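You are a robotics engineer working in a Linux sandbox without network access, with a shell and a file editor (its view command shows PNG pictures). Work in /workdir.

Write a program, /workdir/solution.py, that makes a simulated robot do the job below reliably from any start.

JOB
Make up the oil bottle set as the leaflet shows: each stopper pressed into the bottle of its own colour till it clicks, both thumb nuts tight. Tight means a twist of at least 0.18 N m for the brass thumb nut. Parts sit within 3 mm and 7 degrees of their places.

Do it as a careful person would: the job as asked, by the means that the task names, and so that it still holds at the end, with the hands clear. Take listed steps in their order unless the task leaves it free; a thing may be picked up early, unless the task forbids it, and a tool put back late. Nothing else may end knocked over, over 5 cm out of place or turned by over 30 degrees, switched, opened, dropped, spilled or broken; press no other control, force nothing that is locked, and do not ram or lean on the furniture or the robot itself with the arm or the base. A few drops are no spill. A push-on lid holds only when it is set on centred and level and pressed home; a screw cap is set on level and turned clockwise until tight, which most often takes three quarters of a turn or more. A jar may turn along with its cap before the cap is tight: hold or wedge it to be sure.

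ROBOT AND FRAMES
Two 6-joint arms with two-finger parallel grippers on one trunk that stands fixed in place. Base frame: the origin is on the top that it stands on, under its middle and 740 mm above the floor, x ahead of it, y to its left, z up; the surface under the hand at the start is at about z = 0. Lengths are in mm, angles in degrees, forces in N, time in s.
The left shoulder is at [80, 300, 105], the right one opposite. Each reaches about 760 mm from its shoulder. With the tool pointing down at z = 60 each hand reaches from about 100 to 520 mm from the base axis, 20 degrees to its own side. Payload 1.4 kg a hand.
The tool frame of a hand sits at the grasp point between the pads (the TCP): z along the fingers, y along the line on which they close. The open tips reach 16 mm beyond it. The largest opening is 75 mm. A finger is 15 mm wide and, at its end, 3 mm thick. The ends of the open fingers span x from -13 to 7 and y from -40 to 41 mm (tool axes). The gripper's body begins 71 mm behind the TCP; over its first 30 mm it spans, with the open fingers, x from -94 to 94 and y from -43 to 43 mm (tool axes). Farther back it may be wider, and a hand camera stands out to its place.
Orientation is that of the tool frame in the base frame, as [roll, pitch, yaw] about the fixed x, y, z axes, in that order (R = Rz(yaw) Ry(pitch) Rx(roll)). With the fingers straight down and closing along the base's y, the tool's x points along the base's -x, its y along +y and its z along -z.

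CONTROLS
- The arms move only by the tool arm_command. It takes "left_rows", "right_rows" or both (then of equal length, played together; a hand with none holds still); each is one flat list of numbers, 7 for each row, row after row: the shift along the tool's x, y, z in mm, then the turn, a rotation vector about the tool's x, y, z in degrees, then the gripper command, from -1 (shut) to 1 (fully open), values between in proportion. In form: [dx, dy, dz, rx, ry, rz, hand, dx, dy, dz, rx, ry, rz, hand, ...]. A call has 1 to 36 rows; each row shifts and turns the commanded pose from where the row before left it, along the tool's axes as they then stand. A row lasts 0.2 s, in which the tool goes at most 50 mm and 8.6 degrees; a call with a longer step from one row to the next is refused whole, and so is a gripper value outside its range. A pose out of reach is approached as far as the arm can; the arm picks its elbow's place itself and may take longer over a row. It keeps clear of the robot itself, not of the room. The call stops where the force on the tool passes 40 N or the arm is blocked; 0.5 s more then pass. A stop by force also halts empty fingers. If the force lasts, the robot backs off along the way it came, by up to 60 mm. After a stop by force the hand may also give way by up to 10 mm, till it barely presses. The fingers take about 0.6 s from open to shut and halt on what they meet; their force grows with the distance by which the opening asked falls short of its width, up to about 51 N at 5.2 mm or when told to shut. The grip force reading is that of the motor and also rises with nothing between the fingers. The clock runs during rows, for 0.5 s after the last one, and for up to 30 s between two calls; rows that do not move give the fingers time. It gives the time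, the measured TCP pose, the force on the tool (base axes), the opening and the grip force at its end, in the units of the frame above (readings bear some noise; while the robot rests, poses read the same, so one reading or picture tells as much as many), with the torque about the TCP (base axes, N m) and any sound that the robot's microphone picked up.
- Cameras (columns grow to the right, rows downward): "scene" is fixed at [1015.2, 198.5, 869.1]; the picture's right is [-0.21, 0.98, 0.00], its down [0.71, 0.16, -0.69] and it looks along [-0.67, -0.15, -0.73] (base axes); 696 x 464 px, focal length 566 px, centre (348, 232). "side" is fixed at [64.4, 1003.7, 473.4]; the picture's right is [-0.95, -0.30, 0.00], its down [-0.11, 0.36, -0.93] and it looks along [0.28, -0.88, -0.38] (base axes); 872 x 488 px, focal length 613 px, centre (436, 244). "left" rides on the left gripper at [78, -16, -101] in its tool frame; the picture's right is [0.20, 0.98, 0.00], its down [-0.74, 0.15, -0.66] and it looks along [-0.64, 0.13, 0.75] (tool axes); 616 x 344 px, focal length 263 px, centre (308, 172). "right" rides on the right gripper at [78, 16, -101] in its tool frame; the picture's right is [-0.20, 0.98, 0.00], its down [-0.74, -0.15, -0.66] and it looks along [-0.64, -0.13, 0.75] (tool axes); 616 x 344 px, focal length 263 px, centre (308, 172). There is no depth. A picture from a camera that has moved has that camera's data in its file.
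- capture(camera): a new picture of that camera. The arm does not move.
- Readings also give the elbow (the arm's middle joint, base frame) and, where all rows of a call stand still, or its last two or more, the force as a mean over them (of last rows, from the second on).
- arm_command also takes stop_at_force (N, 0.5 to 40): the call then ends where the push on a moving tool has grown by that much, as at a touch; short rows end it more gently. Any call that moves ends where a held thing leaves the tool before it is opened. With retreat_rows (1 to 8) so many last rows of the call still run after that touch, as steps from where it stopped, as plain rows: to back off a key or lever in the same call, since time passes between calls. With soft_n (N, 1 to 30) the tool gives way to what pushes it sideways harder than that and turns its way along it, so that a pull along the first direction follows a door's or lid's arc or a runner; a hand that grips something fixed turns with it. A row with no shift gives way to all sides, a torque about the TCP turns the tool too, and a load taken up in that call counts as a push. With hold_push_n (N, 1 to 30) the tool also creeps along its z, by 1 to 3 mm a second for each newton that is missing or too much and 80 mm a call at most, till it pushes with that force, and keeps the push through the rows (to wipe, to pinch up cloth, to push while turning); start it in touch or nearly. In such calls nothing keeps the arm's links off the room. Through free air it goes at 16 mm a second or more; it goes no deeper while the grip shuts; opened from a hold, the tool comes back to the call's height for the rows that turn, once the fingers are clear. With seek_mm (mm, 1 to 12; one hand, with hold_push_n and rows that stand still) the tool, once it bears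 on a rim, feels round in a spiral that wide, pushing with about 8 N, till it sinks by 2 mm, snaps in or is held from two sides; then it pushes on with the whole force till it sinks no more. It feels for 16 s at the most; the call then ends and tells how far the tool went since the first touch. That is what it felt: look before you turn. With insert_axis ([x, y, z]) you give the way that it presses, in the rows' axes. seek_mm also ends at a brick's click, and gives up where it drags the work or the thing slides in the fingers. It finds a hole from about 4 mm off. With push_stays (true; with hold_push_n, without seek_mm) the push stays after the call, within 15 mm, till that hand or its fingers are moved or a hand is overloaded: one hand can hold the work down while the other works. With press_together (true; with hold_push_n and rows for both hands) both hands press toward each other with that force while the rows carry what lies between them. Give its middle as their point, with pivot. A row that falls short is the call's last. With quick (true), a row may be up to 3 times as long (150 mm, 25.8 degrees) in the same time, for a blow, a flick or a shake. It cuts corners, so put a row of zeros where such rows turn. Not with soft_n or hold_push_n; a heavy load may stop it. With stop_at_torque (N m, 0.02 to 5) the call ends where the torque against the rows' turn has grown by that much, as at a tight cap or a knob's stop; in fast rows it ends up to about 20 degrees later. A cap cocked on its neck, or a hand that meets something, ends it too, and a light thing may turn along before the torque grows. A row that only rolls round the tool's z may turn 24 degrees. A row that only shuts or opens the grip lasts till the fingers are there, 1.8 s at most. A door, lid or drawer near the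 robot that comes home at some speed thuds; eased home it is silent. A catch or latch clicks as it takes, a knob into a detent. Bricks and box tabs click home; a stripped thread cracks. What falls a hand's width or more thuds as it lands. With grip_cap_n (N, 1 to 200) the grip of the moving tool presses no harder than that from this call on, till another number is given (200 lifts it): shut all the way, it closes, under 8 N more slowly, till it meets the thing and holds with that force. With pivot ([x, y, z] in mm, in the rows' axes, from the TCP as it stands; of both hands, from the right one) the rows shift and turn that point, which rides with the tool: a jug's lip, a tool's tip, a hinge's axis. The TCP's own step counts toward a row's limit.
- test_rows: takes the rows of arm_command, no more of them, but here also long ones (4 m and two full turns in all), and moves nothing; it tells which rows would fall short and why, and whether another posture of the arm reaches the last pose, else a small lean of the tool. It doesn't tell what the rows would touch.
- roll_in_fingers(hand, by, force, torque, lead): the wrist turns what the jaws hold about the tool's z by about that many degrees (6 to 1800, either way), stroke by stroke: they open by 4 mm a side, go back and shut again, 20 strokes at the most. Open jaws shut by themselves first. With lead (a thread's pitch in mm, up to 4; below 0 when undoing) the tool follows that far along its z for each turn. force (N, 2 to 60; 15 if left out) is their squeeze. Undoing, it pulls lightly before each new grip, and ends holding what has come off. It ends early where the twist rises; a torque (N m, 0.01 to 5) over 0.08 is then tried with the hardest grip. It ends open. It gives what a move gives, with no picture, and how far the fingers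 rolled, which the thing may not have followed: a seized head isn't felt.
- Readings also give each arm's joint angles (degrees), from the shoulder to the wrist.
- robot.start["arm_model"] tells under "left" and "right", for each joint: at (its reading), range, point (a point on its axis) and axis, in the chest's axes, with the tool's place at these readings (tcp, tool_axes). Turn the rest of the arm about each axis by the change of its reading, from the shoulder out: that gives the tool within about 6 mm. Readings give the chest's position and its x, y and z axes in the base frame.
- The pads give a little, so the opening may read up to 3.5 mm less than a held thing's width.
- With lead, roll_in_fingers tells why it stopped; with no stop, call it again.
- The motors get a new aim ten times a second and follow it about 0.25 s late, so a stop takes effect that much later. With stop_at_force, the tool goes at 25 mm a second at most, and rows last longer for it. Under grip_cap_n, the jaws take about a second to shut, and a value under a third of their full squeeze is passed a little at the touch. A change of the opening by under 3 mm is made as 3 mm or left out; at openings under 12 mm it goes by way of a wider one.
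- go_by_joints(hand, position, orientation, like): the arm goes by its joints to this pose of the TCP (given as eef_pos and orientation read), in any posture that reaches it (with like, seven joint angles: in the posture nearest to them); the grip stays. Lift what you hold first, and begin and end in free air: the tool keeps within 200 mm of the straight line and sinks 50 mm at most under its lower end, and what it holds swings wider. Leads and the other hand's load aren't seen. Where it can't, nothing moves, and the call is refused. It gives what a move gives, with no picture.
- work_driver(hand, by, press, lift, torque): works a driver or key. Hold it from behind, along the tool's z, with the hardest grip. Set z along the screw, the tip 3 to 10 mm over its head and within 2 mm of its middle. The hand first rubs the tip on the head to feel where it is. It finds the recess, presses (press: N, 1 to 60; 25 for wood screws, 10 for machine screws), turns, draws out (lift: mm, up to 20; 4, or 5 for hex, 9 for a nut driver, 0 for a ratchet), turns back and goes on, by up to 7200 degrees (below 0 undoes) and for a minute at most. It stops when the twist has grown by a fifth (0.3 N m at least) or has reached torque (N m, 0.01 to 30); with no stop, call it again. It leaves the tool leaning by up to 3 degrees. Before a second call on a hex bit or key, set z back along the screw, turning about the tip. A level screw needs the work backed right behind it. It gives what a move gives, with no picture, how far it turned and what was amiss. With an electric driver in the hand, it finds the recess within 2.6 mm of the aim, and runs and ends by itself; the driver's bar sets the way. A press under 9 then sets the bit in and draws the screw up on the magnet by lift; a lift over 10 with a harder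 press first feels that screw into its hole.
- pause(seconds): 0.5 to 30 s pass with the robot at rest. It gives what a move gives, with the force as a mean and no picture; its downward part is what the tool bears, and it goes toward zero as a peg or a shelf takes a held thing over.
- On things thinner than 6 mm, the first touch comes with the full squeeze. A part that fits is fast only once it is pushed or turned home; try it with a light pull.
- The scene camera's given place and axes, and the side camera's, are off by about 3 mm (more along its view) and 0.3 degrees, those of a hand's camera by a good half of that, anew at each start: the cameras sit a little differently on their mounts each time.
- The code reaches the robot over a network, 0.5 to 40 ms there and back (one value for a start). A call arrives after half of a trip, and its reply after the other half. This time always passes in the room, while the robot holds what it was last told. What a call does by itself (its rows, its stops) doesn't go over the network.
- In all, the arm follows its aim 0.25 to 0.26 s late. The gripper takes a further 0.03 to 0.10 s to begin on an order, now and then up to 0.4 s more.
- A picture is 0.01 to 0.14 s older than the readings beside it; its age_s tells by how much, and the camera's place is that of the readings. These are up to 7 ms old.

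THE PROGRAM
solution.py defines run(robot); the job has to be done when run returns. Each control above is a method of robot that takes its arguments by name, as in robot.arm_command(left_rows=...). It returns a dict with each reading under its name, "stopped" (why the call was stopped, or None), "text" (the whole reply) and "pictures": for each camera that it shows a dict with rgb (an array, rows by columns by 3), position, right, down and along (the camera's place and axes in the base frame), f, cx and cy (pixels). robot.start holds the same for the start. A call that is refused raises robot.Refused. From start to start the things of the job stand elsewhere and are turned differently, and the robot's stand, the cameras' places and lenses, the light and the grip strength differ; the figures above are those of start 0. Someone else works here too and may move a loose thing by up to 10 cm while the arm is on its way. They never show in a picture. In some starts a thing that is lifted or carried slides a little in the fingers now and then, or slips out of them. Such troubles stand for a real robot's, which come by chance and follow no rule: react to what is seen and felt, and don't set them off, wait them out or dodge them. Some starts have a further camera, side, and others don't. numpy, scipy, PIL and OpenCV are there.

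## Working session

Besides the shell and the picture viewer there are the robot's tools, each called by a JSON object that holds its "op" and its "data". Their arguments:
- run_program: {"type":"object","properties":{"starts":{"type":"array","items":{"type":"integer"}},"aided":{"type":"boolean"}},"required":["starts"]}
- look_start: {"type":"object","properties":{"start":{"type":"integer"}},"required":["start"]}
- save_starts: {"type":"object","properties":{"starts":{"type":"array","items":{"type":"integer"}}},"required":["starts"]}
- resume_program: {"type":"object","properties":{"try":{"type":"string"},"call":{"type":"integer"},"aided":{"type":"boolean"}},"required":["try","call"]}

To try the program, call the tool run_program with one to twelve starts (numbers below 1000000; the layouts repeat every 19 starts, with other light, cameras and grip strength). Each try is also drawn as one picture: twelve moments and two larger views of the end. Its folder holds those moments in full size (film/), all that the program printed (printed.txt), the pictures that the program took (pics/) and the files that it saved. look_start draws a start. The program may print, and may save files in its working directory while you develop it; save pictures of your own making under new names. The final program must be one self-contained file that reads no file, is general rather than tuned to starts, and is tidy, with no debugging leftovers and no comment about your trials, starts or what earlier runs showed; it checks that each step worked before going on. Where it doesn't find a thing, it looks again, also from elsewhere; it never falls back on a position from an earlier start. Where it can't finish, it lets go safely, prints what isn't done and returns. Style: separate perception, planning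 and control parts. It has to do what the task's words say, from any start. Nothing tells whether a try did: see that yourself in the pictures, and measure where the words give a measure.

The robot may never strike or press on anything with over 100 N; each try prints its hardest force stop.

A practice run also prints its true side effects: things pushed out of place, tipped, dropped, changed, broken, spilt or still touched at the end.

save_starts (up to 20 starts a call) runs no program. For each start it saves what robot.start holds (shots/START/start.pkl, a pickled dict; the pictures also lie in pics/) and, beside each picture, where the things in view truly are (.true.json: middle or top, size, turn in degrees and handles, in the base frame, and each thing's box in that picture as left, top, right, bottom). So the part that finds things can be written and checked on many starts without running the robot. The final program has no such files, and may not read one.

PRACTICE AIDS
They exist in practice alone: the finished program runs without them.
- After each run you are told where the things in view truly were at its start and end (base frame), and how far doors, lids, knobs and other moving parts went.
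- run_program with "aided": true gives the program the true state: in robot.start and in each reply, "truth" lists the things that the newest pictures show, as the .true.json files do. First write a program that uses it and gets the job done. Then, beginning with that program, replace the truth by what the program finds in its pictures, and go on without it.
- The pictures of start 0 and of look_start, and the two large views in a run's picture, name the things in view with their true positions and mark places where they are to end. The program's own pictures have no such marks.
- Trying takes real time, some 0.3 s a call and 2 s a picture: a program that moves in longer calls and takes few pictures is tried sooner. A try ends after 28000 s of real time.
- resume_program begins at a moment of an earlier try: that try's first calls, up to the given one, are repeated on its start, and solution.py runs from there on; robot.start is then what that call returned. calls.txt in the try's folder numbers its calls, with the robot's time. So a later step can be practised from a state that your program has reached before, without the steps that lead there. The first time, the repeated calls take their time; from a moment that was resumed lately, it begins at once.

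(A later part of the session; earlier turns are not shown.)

```bash
cd /workdir; cp -r src /tmp/src_pre41; sed -n 41,110p src/a_head.py; cat src/b_shapes.py
```

```text
    """A 4 x 4 pose (or a stack of them)."""
    rotation = np.eye(3) if rotation is None else rotation
    place = np.asarray(place, float)
    pose = np.zeros(np.broadcast_shapes(rotation.shape[:-2], place.shape[:-1]) + (4, 4))
    pose[..., :3, :3] = rotation
    pose[..., :3, 3] = place
    pose[..., 3, 3] = 1
    return pose


def shift(x=0.0, y=0.0, z=0.0):
    return frame(None, (x, y, z))


def turn(axis, angle):
    """The pose of a turn about coordinate axis 0, 1 or 2."""
    pose = np.zeros(np.shape(angle) + (4, 4)) + np.eye(4)
    i, j = (axis + 1) % 3, (axis + 2) % 3
    pose[..., i, i] = pose[..., j, j] = np.cos(angle)
    pose[..., j, i], pose[..., i, j] = np.sin(angle), -np.sin(angle)
    return pose


def inverse(pose):
    back = np.swapaxes(pose[..., :3, :3], -1, -2)
    return frame(back, -(back @ pose[..., :3, 3:])[..., 0])


def carry(pose, points):
    """Points taken from a pose's own axes into those of its parent."""
    points = np.asarray(points, float)
    if points.ndim == 1:
        return pose[..., :3, :3] @ points + pose[..., :3, 3]
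    return points @ np.swapaxes(pose[..., :3, :3], -1, -2) + pose[..., None, :3, 3]


def nudged(pose, step):
    """The pose after a step (turn, shift) given in its own axes."""
    return pose @ frame(rot(step[:3]), step[3:])


def step_between(first, second):
    """The step (turn, shift) in the first pose's axes that leads to the second."""
    change = inverse(first) @ second
    return np.concatenate([rotvec(change[..., :3, :3]), change[..., :3, 3]], -1)


def yaw_of(pose):
    return np.arctan2(pose[1, 0], pose[0, 0])


def wrapped(angle, period=2 * np.pi):
    return (angle + period / 2) % period - period / 2


def adjoint(pose):
    """Takes a step in a pose's own axes into those of its parent."""
    rotation = pose[:3, :3]
    return np.block([[rotation, np.zeros((3, 3))],
                     [np.cross(pose[:3, 3], rotation.T).T, rotation]])


def spread(degrees, millimetres):
    """The covariance of a step with these standard deviations."""
    return np.diag(np.r_[np.ones(3) * degrees * RAD, np.ones(3) * millimetres] ** 2)


def moved(pose, by):
    """The pose shifted along its parent's axes."""
    return frame(None, by) @ pose
# ======================================================================
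# Shapes of the parts
# ======================================================================
class Solid:
    """A convex piece of a shape."""

    def __init__(self, points):
        self.points = np.asarray(points, float)
        planes = ConvexHull(self.points).equations
        self.planes = planes[np.unique(planes.round(4), axis=0, return_index=True)[1]]
        self.middle = (self.points.min(0) + self.points.max(0)) / 2
        self.radius = np.linalg.norm(self.points - self.middle, axis=1).max()

    def depth(self, points):
        """About the distance of points from the surface, below zero inside."""
        return (points @ self.planes[:, :3].T + self.planes[:, 3]).max(-1)

    def hides(self, points, eye, grow):
        """Which points the piece, grown by so many mm, hides from the eye."""
        sight = eye - points
        part = np.clip(dot(self.middle - points, sight) / dot(sight, sight), 0, 1)
        miss = points + part[:, None] * sight - self.middle
        hidden = dot(miss, miss) < (self.radius + abs(grow)) ** 2
        if hidden.any():
            start = points[hidden] @ self.planes[:, :3].T + self.planes[:, 3] - grow
            rate = sight[hidden] @ self.planes[:, :3].T
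            cross = -start / np.where(np.abs(rate) < 1e-9, 1e-9, rate)
            enter = np.where(rate <= -1e-9, cross, 0).max(1)
            leave = np.where(rate > -1e-9, cross, 1).min(1)
            hidden[hidden] = np.maximum(enter, 0) < np.minimum(leave, 1)
        return hidden


def corners(low, high):
    return np.array(list(itertools.product(*zip(low, high))), float)


def circle(count):
    angle = (np.arange(count) + 0.5) * 2 * np.pi / count
    return np.stack([np.cos(angle), np.sin(angle), 0 * angle], 1)


def section(count, square):
    """Outward directions round a circle or a rounded square, and the square's own points."""
    out = circle(count)
    if not square:
        return out, 0 * out
    corner, flat = out[:count // 4:2], np.linspace(0.8, -0.8, 7)[:, None]
    out = np.vstack([corner, 0 * flat + (0, 1, 0)])
    flat = np.vstack([np.sign(corner), flat * (1, 0, 0) + (0, 1, 0)])
    return [np.vstack(carry(turn(2, np.arange(4) * np.pi / 2), part)) for part in (out, flat)]


def mirrored(low, high, axes=(0, 1)):
    signs = itertools.product(*[(1, -1) if k in axes else (1,) for k in range(3)])
    return [(np.multiply(low, sign), np.multiply(high, sign)) for sign in signs]


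class Shape:
    """Solids, sharp edges and smooth skins of a thing, in its own axes.

    An edge sample is a row of point, tangent, the normals of its two faces and
    its paint.  A skin is a grid of points with their normals."""

    def __init__(self):
        self.solids, self.skins = [], []
        self.edges = np.zeros((0, 13))

    def _edge(self, points, tangent, first, second, paint):
        rows = np.broadcast_arrays(points, tangent, first, second)
        rows = np.hstack([*rows, np.full((len(points), 1), PAINTS.index(paint))])
        self.edges = np.vstack([self.edges, rows])

    def boxes(self, boxes, paint, spacing=3.0):
        """Adds boxes (low corner, high corner) as one piece, without seams."""
        solids = [Solid(corners(*box)) for box in boxes]
        self.solids += solids
        axes = np.eye(3)
        for box, along, sides in itertools.product(boxes, range(3), np.ndindex(2, 2)):
            low, high = np.sort(np.array(box, float), axis=0)
            count = max(1, int((high - low)[along] / spacing))
            points = np.zeros((count, 3))
            points[:, along] = low[along] + (np.arange(count) + 0.5) * (high - low)[along] / count
            normals = []
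            for axis, side in zip(((along + 1) % 3, (along + 2) % 3), sides):
                points[:, axis] = (low, high)[side][axis]
                normals.append(axes[axis] * (2 * side - 1))
            filled = [np.min([s.depth(points + 0.2 * (a * normals[0] + b * normals[1]))
                              for s in solids], 0) < 0 for a, b in ((1, -1), (-1, 1), (1, 1))]
            self._edge(points[~np.any(filled, 0)], axes[along], *normals, paint)
            for k in (0, 1):
                hollow = filled[k] & filled[2] & ~filled[1 - k]
                self._edge(points[hollow], axes[along], -normals[k], normals[1 - k], "crease")
        return self

    def rim(self, radius, z, first, second, paint, at=(0, 0, 0), square=0.0):
        """Adds a round edge between two faces with normals (outward, up)."""
        out, flat = section(4 * int(np.clip(radius * 0.8, 4, 14)), square)
        points = np.add(at, radius * out + square * flat + z * UP)
        faces = [out * a + UP * b for a, b in (first, second)]
        self._edge(points, np.cross(UP, out), *faces, paint)
        return self

    def turned(self, profile, paint, at=(0, 0, 0)):
        """Adds a turned body.  Its profile runs up the outside in rows of radius, height
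        and, where the section is a rounded square, half the length of its flats."""
        rows = np.array([(*row, 0)[:3] for row in profile], float)
        run = np.diff(rows, axis=0)
        normal = unit(np.stack([run[:, 1], -run[:, 0] - run[:, 2]], 1))
        sharp = dot(normal[:-1], normal[1:]) < np.cos(48 * RAD)
        for k in np.flatnonzero(sharp):
            convex = normal[k, 0] * normal[k + 1, 1] > normal[k, 1] * normal[k + 1, 0]
            self.rim(*rows[k + 1, :2], normal[k], normal[k + 1], paint if convex else "crease",
                     at, rows[k + 1, 2])
        out, flat = section(48, rows[:, 2].any())
        for piece in np.split(np.arange(len(run)), np.flatnonzero(sharp) + 1):
            levels = []
            for k in piece:
                count = max(2, int(np.hypot(*run[k, :2]) / 2.0))
                levels += [rows[k] + run[k] * (n + 0.5) / count for n in range(count)]
            radius, z, square = np.array(levels).T[:, :, None, None]
            if np.ptp(z) > 1 and radius.max() > 0 and run[piece, 1].sum() > 0:
                grid = np.add(at, radius * out + square * flat + z * UP)
                rise = np.gradient(grid, axis=0)
                self.skins.append((grid, unit(np.cross(np.cross(UP, out), rise)),
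                                   PAINTS.index(paint)))
        return self

    def plug(self, profile, at=(0, 0, 0)):
        """Adds the convex solid round a turned profile."""
        out = circle(16)
        self.solids.append(Solid(np.vstack([
            np.add(at, row[0] * out + row[1] * UP + (*row, 0)[2] * np.sign(out))
            for row in profile])))
        return self

    def tube(self, inner, outer, low, high):
        out = circle(12)
        for pair in zip(out, np.roll(out, 1, 0)):
            self.solids.append(Solid([r * o + z * UP for o in pair for r in (inner * 1.03, outer)
                                      for z in (low, high)]))
        return self

    def join(self, other, at):
        """Adds the solids and sharp edges of another shape."""
        self.solids += [Solid(solid.points + at) for solid in other.solids]
        self.edges = np.vstack([self.edges, other.edges + np.r_[at, np.zeros(10)]])
        return self

    def outline(self, eye):
        """The edges that face an eye: points, the normals of the planes through them and the
        eye (pointing off the thing), their paints, and whether each lies on the silhouette."""
        points, tangent, first, second = (self.edges[:, k:k + 3] for k in (0, 3, 6, 9))
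        paint = self.edges[:, 12].astype(int)
        sight = unit(eye - points)
        facing = np.stack([dot(first, sight), dot(second, sight)])
        hollow = paint == CREASE
        seen = np.where(hollow, facing.min(0) > 0.15, facing.max(0) > 0.02)
        seen &= (facing.min(0) < 0.02) & (paint != FAINT) | (facing.min(0) > 0.12)
        across = np.cross(tangent, sight)
        seen &= dot(across, across) > 0.04
        across = unit(across) * np.where(dot(across, first + second) < 0, -1, 1)[:, None]
        found = [(points[seen], across[seen], paint[seen], (facing.min(0) < 0.02)[seen])]
        for grid, normal, colour in self.skins:
            lean = dot(normal, eye - grid)
            for axis in (0, 1):
                here = np.nonzero(lean * np.roll(lean, -1, axis) < 0)
                if axis == 0:
                    here = tuple(index[here[0] < len(lean) - 1] for index in here)
                beside = list(here)
                beside[axis] = (here[axis] + 1) % lean.shape[axis]
                beside = tuple(beside)
                part = (lean[here] / (lean[here] - lean[beside]))[:, None]
                found.append((grid[here] + part * (grid[beside] - grid[here]),
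                              unit(normal[here] + part * (normal[beside] - normal[here])),
                              np.full(len(part), colour), np.ones(len(part), bool)))
        return [np.concatenate(column) for column in zip(*found)]


CREASE, FAINT = 0, 1
PAINTS = ("crease", "faint", "oak", "beech", "brass", "pale", "dark", "green", "blue", "black", "white")
STUDS = (-82, 82)
THREAD_PITCH, THREAD_LENGTH = 1.0, 6.2


def caddy_shape():
    boxes = [((-94, -68, 0), (94, 68, 9)),
             *mirrored((2.6, 57, 1), (68, 68, 45)), *mirrored((-9, 62.6, 1), (9, 68, 45), [1]),
             *mirrored((57, 3.4, 1), (68, 68, 45)), *mirrored((62.6, -9, 1), (68, 9, 45), [0]),
             *mirrored((73.4, -10.5, 1), (90.8, 10.5, 184.2), [0])]
    shape, stud = Shape().boxes(boxes, "oak"), [(2.9, 184.2), (2.9, 208), (2.1, 209.1), (0, 209.1)]
    for x in STUDS:
        shape.turned(stud, "brass", (x, 0, 0)).plug(stud[:3], (x, 0, 0))
    return shape


def bottle_shape(paint):
    body = [(7.5, 2.5, 17.3), (7.5, 81, 17.3), (7.6, 85.5, 16.6), (8.5, 89, 13), (12, 94.5, 1.5)]
    neck = [(11.8, 97), (11.8, 128), (8.5, 128), (8.5, 100)]
    return (Shape().turned([(0, 2.5, 17.3), *body, *neck], paint).plug(body)
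            .tube(8.5, 11.8, 92, 128))


def ring_shape(inner, outer, low, high, paint):
    middle = (inner, (low + high) / 2)
    profile = [middle, (inner, low), (outer, low), (outer, high), (inner, high), middle]
    return Shape().turned(profile, paint).tube(inner, outer, low, high)


def nut_shape():
    boss = [(0, 0), (6.6, 0), (6.6, 4)]
    return ring_shape(3.2, 12.7, 4, 16, "brass").turned(boss, "brass").plug(boss[1:])


def stopper_shape(paint):
    head, cork = [(13.1, 0), (13.1, 12.8), (8.5, 17.6)], [(5.9, -16), (7.9, -12.6), (7.9, 0)]
    return (Shape().turned([(7.9, 0), *head, (0, 18)], paint).turned([(0, -16), *cork], "oak")
            .rim(13.1, 12.8, (1, 0), (0.7, 0.7), "faint").rim(8.4, 17.8, (0.7, 0.7), (0, 1), "faint")
            .rim(7.9, -0.1, (1, 0), (0, -1), "crease").plug(head).plug(cork))


def divider_shape(half, slot, band, paint):
    return Shape().boxes([((-61.5, -half, band[0]), (61.5, half, band[1])),
                          *mirrored((slot, -half, 0), (61.5, half, 56), [0])], paint)


def bar_shape(size, holes, radius, paint):
    shape = Shape().boxes([(np.multiply(size, (-0.5, -0.5, 0)), np.multiply(size, (0.5, 0.5, 1)))],
                          paint)
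    for x in holes:
        shape.rim(radius, size[2], (0, 1), (-1, 0), paint, (x, 0, 0))
    return shape


def rest_shape():
    return Shape().boxes([((-66.7, -21.7, 0), (66.7, 21.7, 4)),
                          *mirrored((53.2, -21.7, 1), (66.7, 21.7, 23), [0])], "beech")


def leaflet_shape():
    shape = Shape().boxes([((-211, 0, 0), (211, 2, 299))], "white", 8)
    return shape.join(Shape().boxes([((78, -0.5, 12), (175, 0, 83))], "oak", 5), (0, 0, 0))


class Kind:
    """A sort of thing.

    hull: boxes (low corner, high corner, radius of the upright edges) that hold it.
    rests: its poses on the table, but for their place and turn; the usual one first.
    turns: how many turns about its own z look alike.
    mark: a point of it and the paint that shows there."""

    def __init__(self, shape, hull, turns, mark, rests=(np.eye(4),), carries=(), most_lean=0,
                 weight=0.1):
        self.shape, self.turns, self.mark, self.rests = shape, turns, mark, rests
        self.most_lean, self.weight = most_lean, weight
        low, high, self.rounding = (np.array(column, float) for column in zip(*hull))
        self.middles, self.halves = (low + high) / 2, np.abs(high - low) / 2
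        self.bounds = corners((self.middles - self.halves).min(0), (self.middles + self.halves).max(0))
        self.middle, self.size = self.bounds.mean(0), np.linalg.norm(np.ptp(self.bounds, axis=0))
        self.carries, self.loaded = carries, Shape().join(shape, (0, 0, 0)) if carries else shape
        for name, at in carries:
            self.loaded.join(KINDS[name].shape, at)

    def period(self, rest):
        """After how many degrees about the upright it looks alike, resting so."""
        return 360 / self.turns if rest[2, 2] > 0.99 else 360

    def balls(self):
        """Balls (middle, radius) that roughly fill the hull."""
        balls = []
        for middle, half in zip(self.middles, self.halves):
            radius = max(half.min(), half.max() / 9)
            spans = [np.linspace(-h, h, int(h / radius + 1.7)) for h in np.maximum(half - radius, 0)]
            balls += [(*(middle + at), radius * 1.1) for at in itertools.product(*spans)]
        return np.array(balls)

    def distance(self, points):
        """How far points in its axes lie outside the hull."""
        out = np.abs(points[..., None, :] - self.middles) - self.halves
        flat = out[..., :2] + self.rounding[:, None]
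        flat = (np.linalg.norm(np.maximum(flat, 0), axis=-1) + np.minimum(flat.max(-1), 0)
                - self.rounding)
        high = out[..., 2]
        return (np.hypot(np.maximum(flat, 0), np.maximum(high, 0))
                + np.minimum(np.maximum(flat, high), 0)).min(-1)


def block(x, y, low, high, rounding=0, at=0):
    return (at - x, -y, low), (at + x, y, high), rounding


def disc(radius, low, high, at=0):
    return block(radius, radius, low, high, radius, at)


def lying(height, tilt=90):
    return shift(z=height) @ turn(1, tilt * RAD)


COLOURS = ("black", "green", "blue", "white")
KINDS = {}
KINDS["caddy"] = Kind(caddy_shape(), [
    block(94, 68, 0, 9), *[(*box, 0) for box in mirrored((57, -68, 0), (68, 68, 45), [0])
                           + mirrored((-68, 57, 0), (68, 68, 45), [1])],
    *[block(9, 10.5, 0, 184.2, 0, x) for x in STUDS], *[disc(3, 184, 209, x) for x in STUDS]],
    2, ((0, 0, 30), "oak"), most_lean=15, weight=3.8)
KINDS["pale divider"] = Kind(divider_shape(3, 2.6, (0, 28), "pale"), [block(61.5, 3, 0, 56)],
                             2, ((0, 0, 20), "pale"), [shift(z=3) @ turn(0, np.pi / 2)])
KINDS["dark divider"] = Kind(divider_shape(2, 3.6, (28, 56), "dark"), [block(61.5, 2, 0, 56)],
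                             2, ((0, 0, 36), "dark"), [shift(z=2) @ turn(0, np.pi / 2)])
KINDS["handle"] = Kind(bar_shape((192, 22, 12), STUDS, 4, "oak"), [block(96, 11, 0, 12)],
                       2, ((0, 0, 6), "oak"), weight=0.4)
KINDS["rack"] = Kind(bar_shape((150, 90, 20), (), 0, "beech"), [block(75, 45, 0, 20)],
                     1, ((0, 0, 20), "beech"),
                     carries=(("pale divider", (0, -24, 6)), ("dark divider", (0, 24, 6))))
KINDS["rest"] = Kind(rest_shape(), [block(67, 22, 0, 4), block(7, 22, 0, 23, 0, -60),
                                    block(7, 22, 0, 23, 0, 60)],
                     2, ((0, 0, 29), "oak"), carries=(("handle", (0, 0, 23)),))
KINDS["block"] = Kind(bar_shape((210, 40, 24), (-78, -26, 26, 78), 9.5, "beech"),
                      [block(105, 20, 0, 24)], 2, ((0, 0, 24), "beech"))
KINDS["leaflet"] = Kind(leaflet_shape(), [((-212, -2, -5), (212, 30, 300), 0)],
                        1, ((126, 0, 48), "oak"), [turn(0, -29.5 * RAD)])
KINDS["collar"] = Kind(ring_shape(13.8, 19.9, 0, 11, "oak"), [disc(20, 0, 11)], 24,
                       ((0, 0, 8), "oak"), [np.eye(4), lying(19.9)])
KINDS["nut"] = Kind(nut_shape(), [disc(13, 0, 16)], 24, ((0, 0, 12), "brass"),
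                    [np.eye(4), lying(12.7)], weight=0.4)
for _colour in COLOURS:
    KINDS[_colour + " bottle"] = Kind(
        bottle_shape(_colour), [block(25, 25, 0, 87, 7), block(19, 19, 80, 93, 10), disc(12, 90, 128)],
        4, ((0, 0, 50), _colour), [np.eye(4), lying(24.8)], most_lean=35, weight=2.3)
    KINDS[_colour + " stopper"] = Kind(
        stopper_shape(_colour), [disc(13.2, 0, 18), disc(8, -16, 0)], 24,
        ((0, 0, -8), "oak") if _colour in ("white", "black") else ((0, 0, 8), _colour),
        [lying(13.3, 93)])
```

```bash
cd /workdir; ls; wc -l src/*.py; cat dev/build.py; cat dev/exp.py; cat dev/cfg.py; cat solution.py
```

```text
dev
pics
runs
shots
solution.py
src
start0
v
   110 src/a_head.py
   336 src/b_shapes.py
   150 src/c_arm.py
   194 src/d_belief.py
   341 src/e_vision.py
   536 src/f_world.py
   211 src/g_plan.py
   506 src/g_quest.py
   131 src/h_control.py
   382 src/j_job.py
   272 src/k_flow.py
  3169 total
"""builds solution.py from src/"""
import glob,sys,re
parts=[]
for f in sorted(glob.glob('/workdir/src/[a-z]_*.py')):
    parts.append(''.join(l for l in open(f) if not l.lstrip().startswith('say(')).strip('\n'))
text='\n\n\n'.join(parts)+'\n'
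compile(text,'solution.py','exec')
out=sys.argv[1] if len(sys.argv)>1 else '/workdir/solution.py'
open(out,'w').write(text)
print(len(text.split('\n')),'lines;',sum(len(l)>100 for l in text.split('\n')),'long')
STEPS=[];MOVE=False
def review(job):
    from rec import read_log
    T=[]
    for e in read_log('.',False): T+=[(t['name'],np.array(t['centre'],float)) for t in e['r'].get('truth') or []]
    out=[]
    for t in job.world.things:
        if t.name in('rack','rest','block','leaflet'): continue
        if not t.found: out.append('MISSING '+t.name);continue
        d=min([np.linalg.norm(c-t.middle()) for n,c in T if all(w in n for w in t.name.split())],default=-1)
        if d>9 or d<0 or not t.sure: out.append('%s %.0f sure=%s'%(t.name,d,t.sure))
    print('pictures',job.world.pictures_taken,out)
Job.review=review
MOVE=True;STEPS=None
import sys; sys.path.insert(0,'/workdir/dev')
from pj import run
```

```bash
cd /workdir; for f in src/*.py; do awk -v f=$(basename $f .py) 'length>100 && $1 !~ /^say\(/ {print f":"NR":"$0}' $f; done
```

```text
b_shapes:181:PAINTS = ("crease", "faint", "oak", "beech", "brass", "pale", "dark", "green", "blue", "black", "white")
b_shapes:218:            .rim(13.1, 12.8, (1, 0), (0.7, 0.7), "faint").rim(8.4, 17.8, (0.7, 0.7), (0, 1), "faint")
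b_shapes:259:        self.bounds = corners((self.middles - self.halves).min(0), (self.middles + self.halves).max(0))
b_shapes:275:            spans = [np.linspace(-h, h, int(h / radius + 1.7)) for h in np.maximum(half - radius, 0)]
b_shapes:331:        bottle_shape(_colour), [block(25, 25, 0, 87, 7), block(19, 19, 80, 93, 10), disc(12, 90, 128)],
c_arm:130:        balls += [chain_of_balls((8 - half, s * y, z), (back, s * y, z), count, half) for s in (-1, 1)]
e_vision:63:        self.channels = self.rgb @ np.float32([[1 / 3, 0.7, -0.5], [1 / 3, 0, 1], [1 / 3, -0.7, -0.5]])
e_vision:102:            xx, yy, xy = (cv2.transform(a * b, np.ones((1, 3))) for a, b in ((gx, gx), (gy, gy), (gx, gy)))
e_vision:131:            free[near] = ~np.any([solid.hides(own, back[:3, 3], 0.7) for solid in kind.shape.solids], 0)
e_vision:207:                                     * self.outer[pick][mine] * sample(image, pixels[:, mine] + aside))
e_vision:274:            slopes = np.c_[np.einsum("na,nai->ni", normals, contour.slopes(self.pose)), contour.outer]
f_world:105:        names = ["caddy", "rack", "rest", "block", "leaflet", "pale divider", "dark divider", "handle",
f_world:149:        balls = np.vstack([MAST] + [self.robot_balls(arm)[:LINK_COUNT - 4 if arm is camera.parent else None]
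f_world:188:        return Contour(picture, thing.kind.shape, pose, others + self.scenery(picture, [thing, *riders]))
f_world:229:        share, weights = max(view.share for view in views), np.sqrt([view.length() for view in views])
f_world:240:            cost = faith * (0.06 * np.log1p(nudge) + 0.05 * (change is not None) + inertia * bool(nudge))
f_world:263:                sizes[thing] = picture.shows(points).mean() * thing.kind.size / np.linalg.norm(points[0])
f_world:264:        marks = [thing for thing in sorted(sizes, key=sizes.get, reverse=True) if sizes[thing] > 0.1]
f_world:298:        return [max(fits.values(), key=lambda fit: fit.matched if fit else -(fit is None), default=None)
f_world:305:        pixels = np.argwhere(picture.blurred(paint, blur)[::blur + 1, ::blur + 1].T > 0.2) * (blur + 1)
f_world:325:                    best = max(best, (scores.max(), poses[scores.argmax()]), key=lambda item: item[0])
f_world:331:        """Looks over a picture, or near a place (x, y, radius), for the missing things of a name."""
f_world:351:                    if fit.matched > 0.6 and fit.painted() > 0.35 and score > 0.5 and fit.length > 10:
f_world:356:                blank == name and np.linalg.norm(place[:2, 3] - at[:2]) < 18 for blank, at in self.blanks)
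f_world:512:                likely += 8 * np.exp(-(np.linalg.norm((GROUND - thing.middle())[:, :2], axis=1) / 90) ** 2)
f_world:521:        """Above zero if the picture shows the caddy's label along its -y, below zero if along +y."""
g_plan:23:        self.obstacles = [(kind, inverse(pose), carry(pose, kind.bounds)) for kind, pose in obstacles]
g_plan:73:            apart = kind.distance(carry(inverse(pose), middles[:, :LINK_COUNT])) - radii[:LINK_COUNT]
g_plan:186:    for margin, count, width in ((22, 0, 0), (22, 200, 14), (15, 600, 25), (9, 900, 30), (4, 999, 15)):
g_quest:58:        return Grasps(kind, 39.8, 6, 24, 8, [(0, 0, 7.5)], [0], [-100, -85, -70, -60, *tilts], upright)
g_quest:95:                              + 12 * np.exp(-room.clip(0) / (2.5 * RAD)) + 14 * tools[:, 2, 1] ** 2, np.inf)
g_quest:172:            *[Seat("nut", caddy, shift(x, 0, 203), [6.2], 0.4, 0, [world["handle"]]) for x in STUDS]]
g_quest:243:            costs[usable] += jamming(arm, thing.kind, holds[usable], starts[usable], pose @ holds[usable])
g_quest:266:        """Free seats on the table for a thing that rests so, well apart, those near a place first."""
g_quest:278:            costs += 4 * ramp(np.linalg.norm(places - place, axis=1), 110, 0) + 9 * (places == place).all(1)
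g_quest:292:        ends = {arm: np.min([self.settings(arm, thing, seat) + toll for seat, toll in zip(seats, tolls)], 0)
g_quest:302:        """The best move that sets a thing down at one of some stages, and its cost from there on."""
g_quest:315:        """The best move that lays a fallen thing down as it lies, but so that it can be stood up."""
g_quest:328:            best = cheapest([best] + [self.relay(thing, self.stages(thing), self.onward(thing, [seat]))
g_quest:364:                cost = np.roll(costs, -start)[:count].sum() / max(count, 1) / 3 + 200 / (count + 0.1)
g_quest:404:                total += min(90, *[(planner.settings(arm, thing, seat) + np.minimum(costs, relayed)).min()
g_quest:422:            costs += np.minimum((np.maximum(far - 340, 0) / 35) ** 2 + (np.minimum(far - 270, 0) / 25) ** 2
g_quest:430:                costs += ramp(gap, 45, 15) * 4 if is_loose(thing) else ramp(gap, 60, 15) * 4 + 99 * (gap < 15)
g_quest:444:            cleared = Planner(self.world, {**self.layout, **dict.fromkeys(blockers, OUT_OF_THE_WAY)})
g_quest:445:            total = cleared.direct(caddy, Seat("caddy", None, pose), picks).cost + DETOUR * len(blockers)
g_quest:466:            shown, lens.balls = carry(back, points), np.c_[carry(back, balls[:, :3]), 0.85 * balls[:, 3]]
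g_quest:475:        joints = near + random.normal(size=(6000, 6)) / JOINT_WEIGHTS * random.uniform(0, 0.5, (6000, 1))
g_quest:492:        camera, other, target = self.world.cameras[arm.name], self.world.partner(arm), points.mean(0)
g_quest:494:        seen = unit(random.uniform((-0.85, -0.45, 1), (0.85, 0.25, 1), (count, 3))) * distance[:, None]
h_control:131:        return self.send([self.command()] * (4 if width or force == 200 else 6), width, grip_cap_n=force)
j_job:46:        joints = self.arm.joints_to(moved(tool, np.outer(np.linspace(most, least, 8), self.up(tool))))
j_job:221:        return within_range(self.arm.joints_to(self.nut.where() @ turn(2, -angles) @ self.move.hold))
j_job:285:        self.supports = [*seat.support.carriers(), seat.support, *seat.beside] if seat.support else []
j_job:311:        if self.seat.support and np.linalg.norm(step_between(self.planned, self.tool())[:3]) > 9 * RAD:
k_flow:72:                self.look_at(carry(caddy.where(), corners((-40, 75 * side, 20), (40, 90 * side, 30))), 280)
k_flow:105:        """Sets a held thing into a seat; on the table instead if it can't be reached as it is held."""
k_flow:145:        return next(((worker, worker.load()) for worker in self.crew.values() if worker.load()), None)
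k_flow:270:        print("Not done: the %s %s." % (seat.name, "isn't fast" if seat.is_filled() else "isn't in place"))
```

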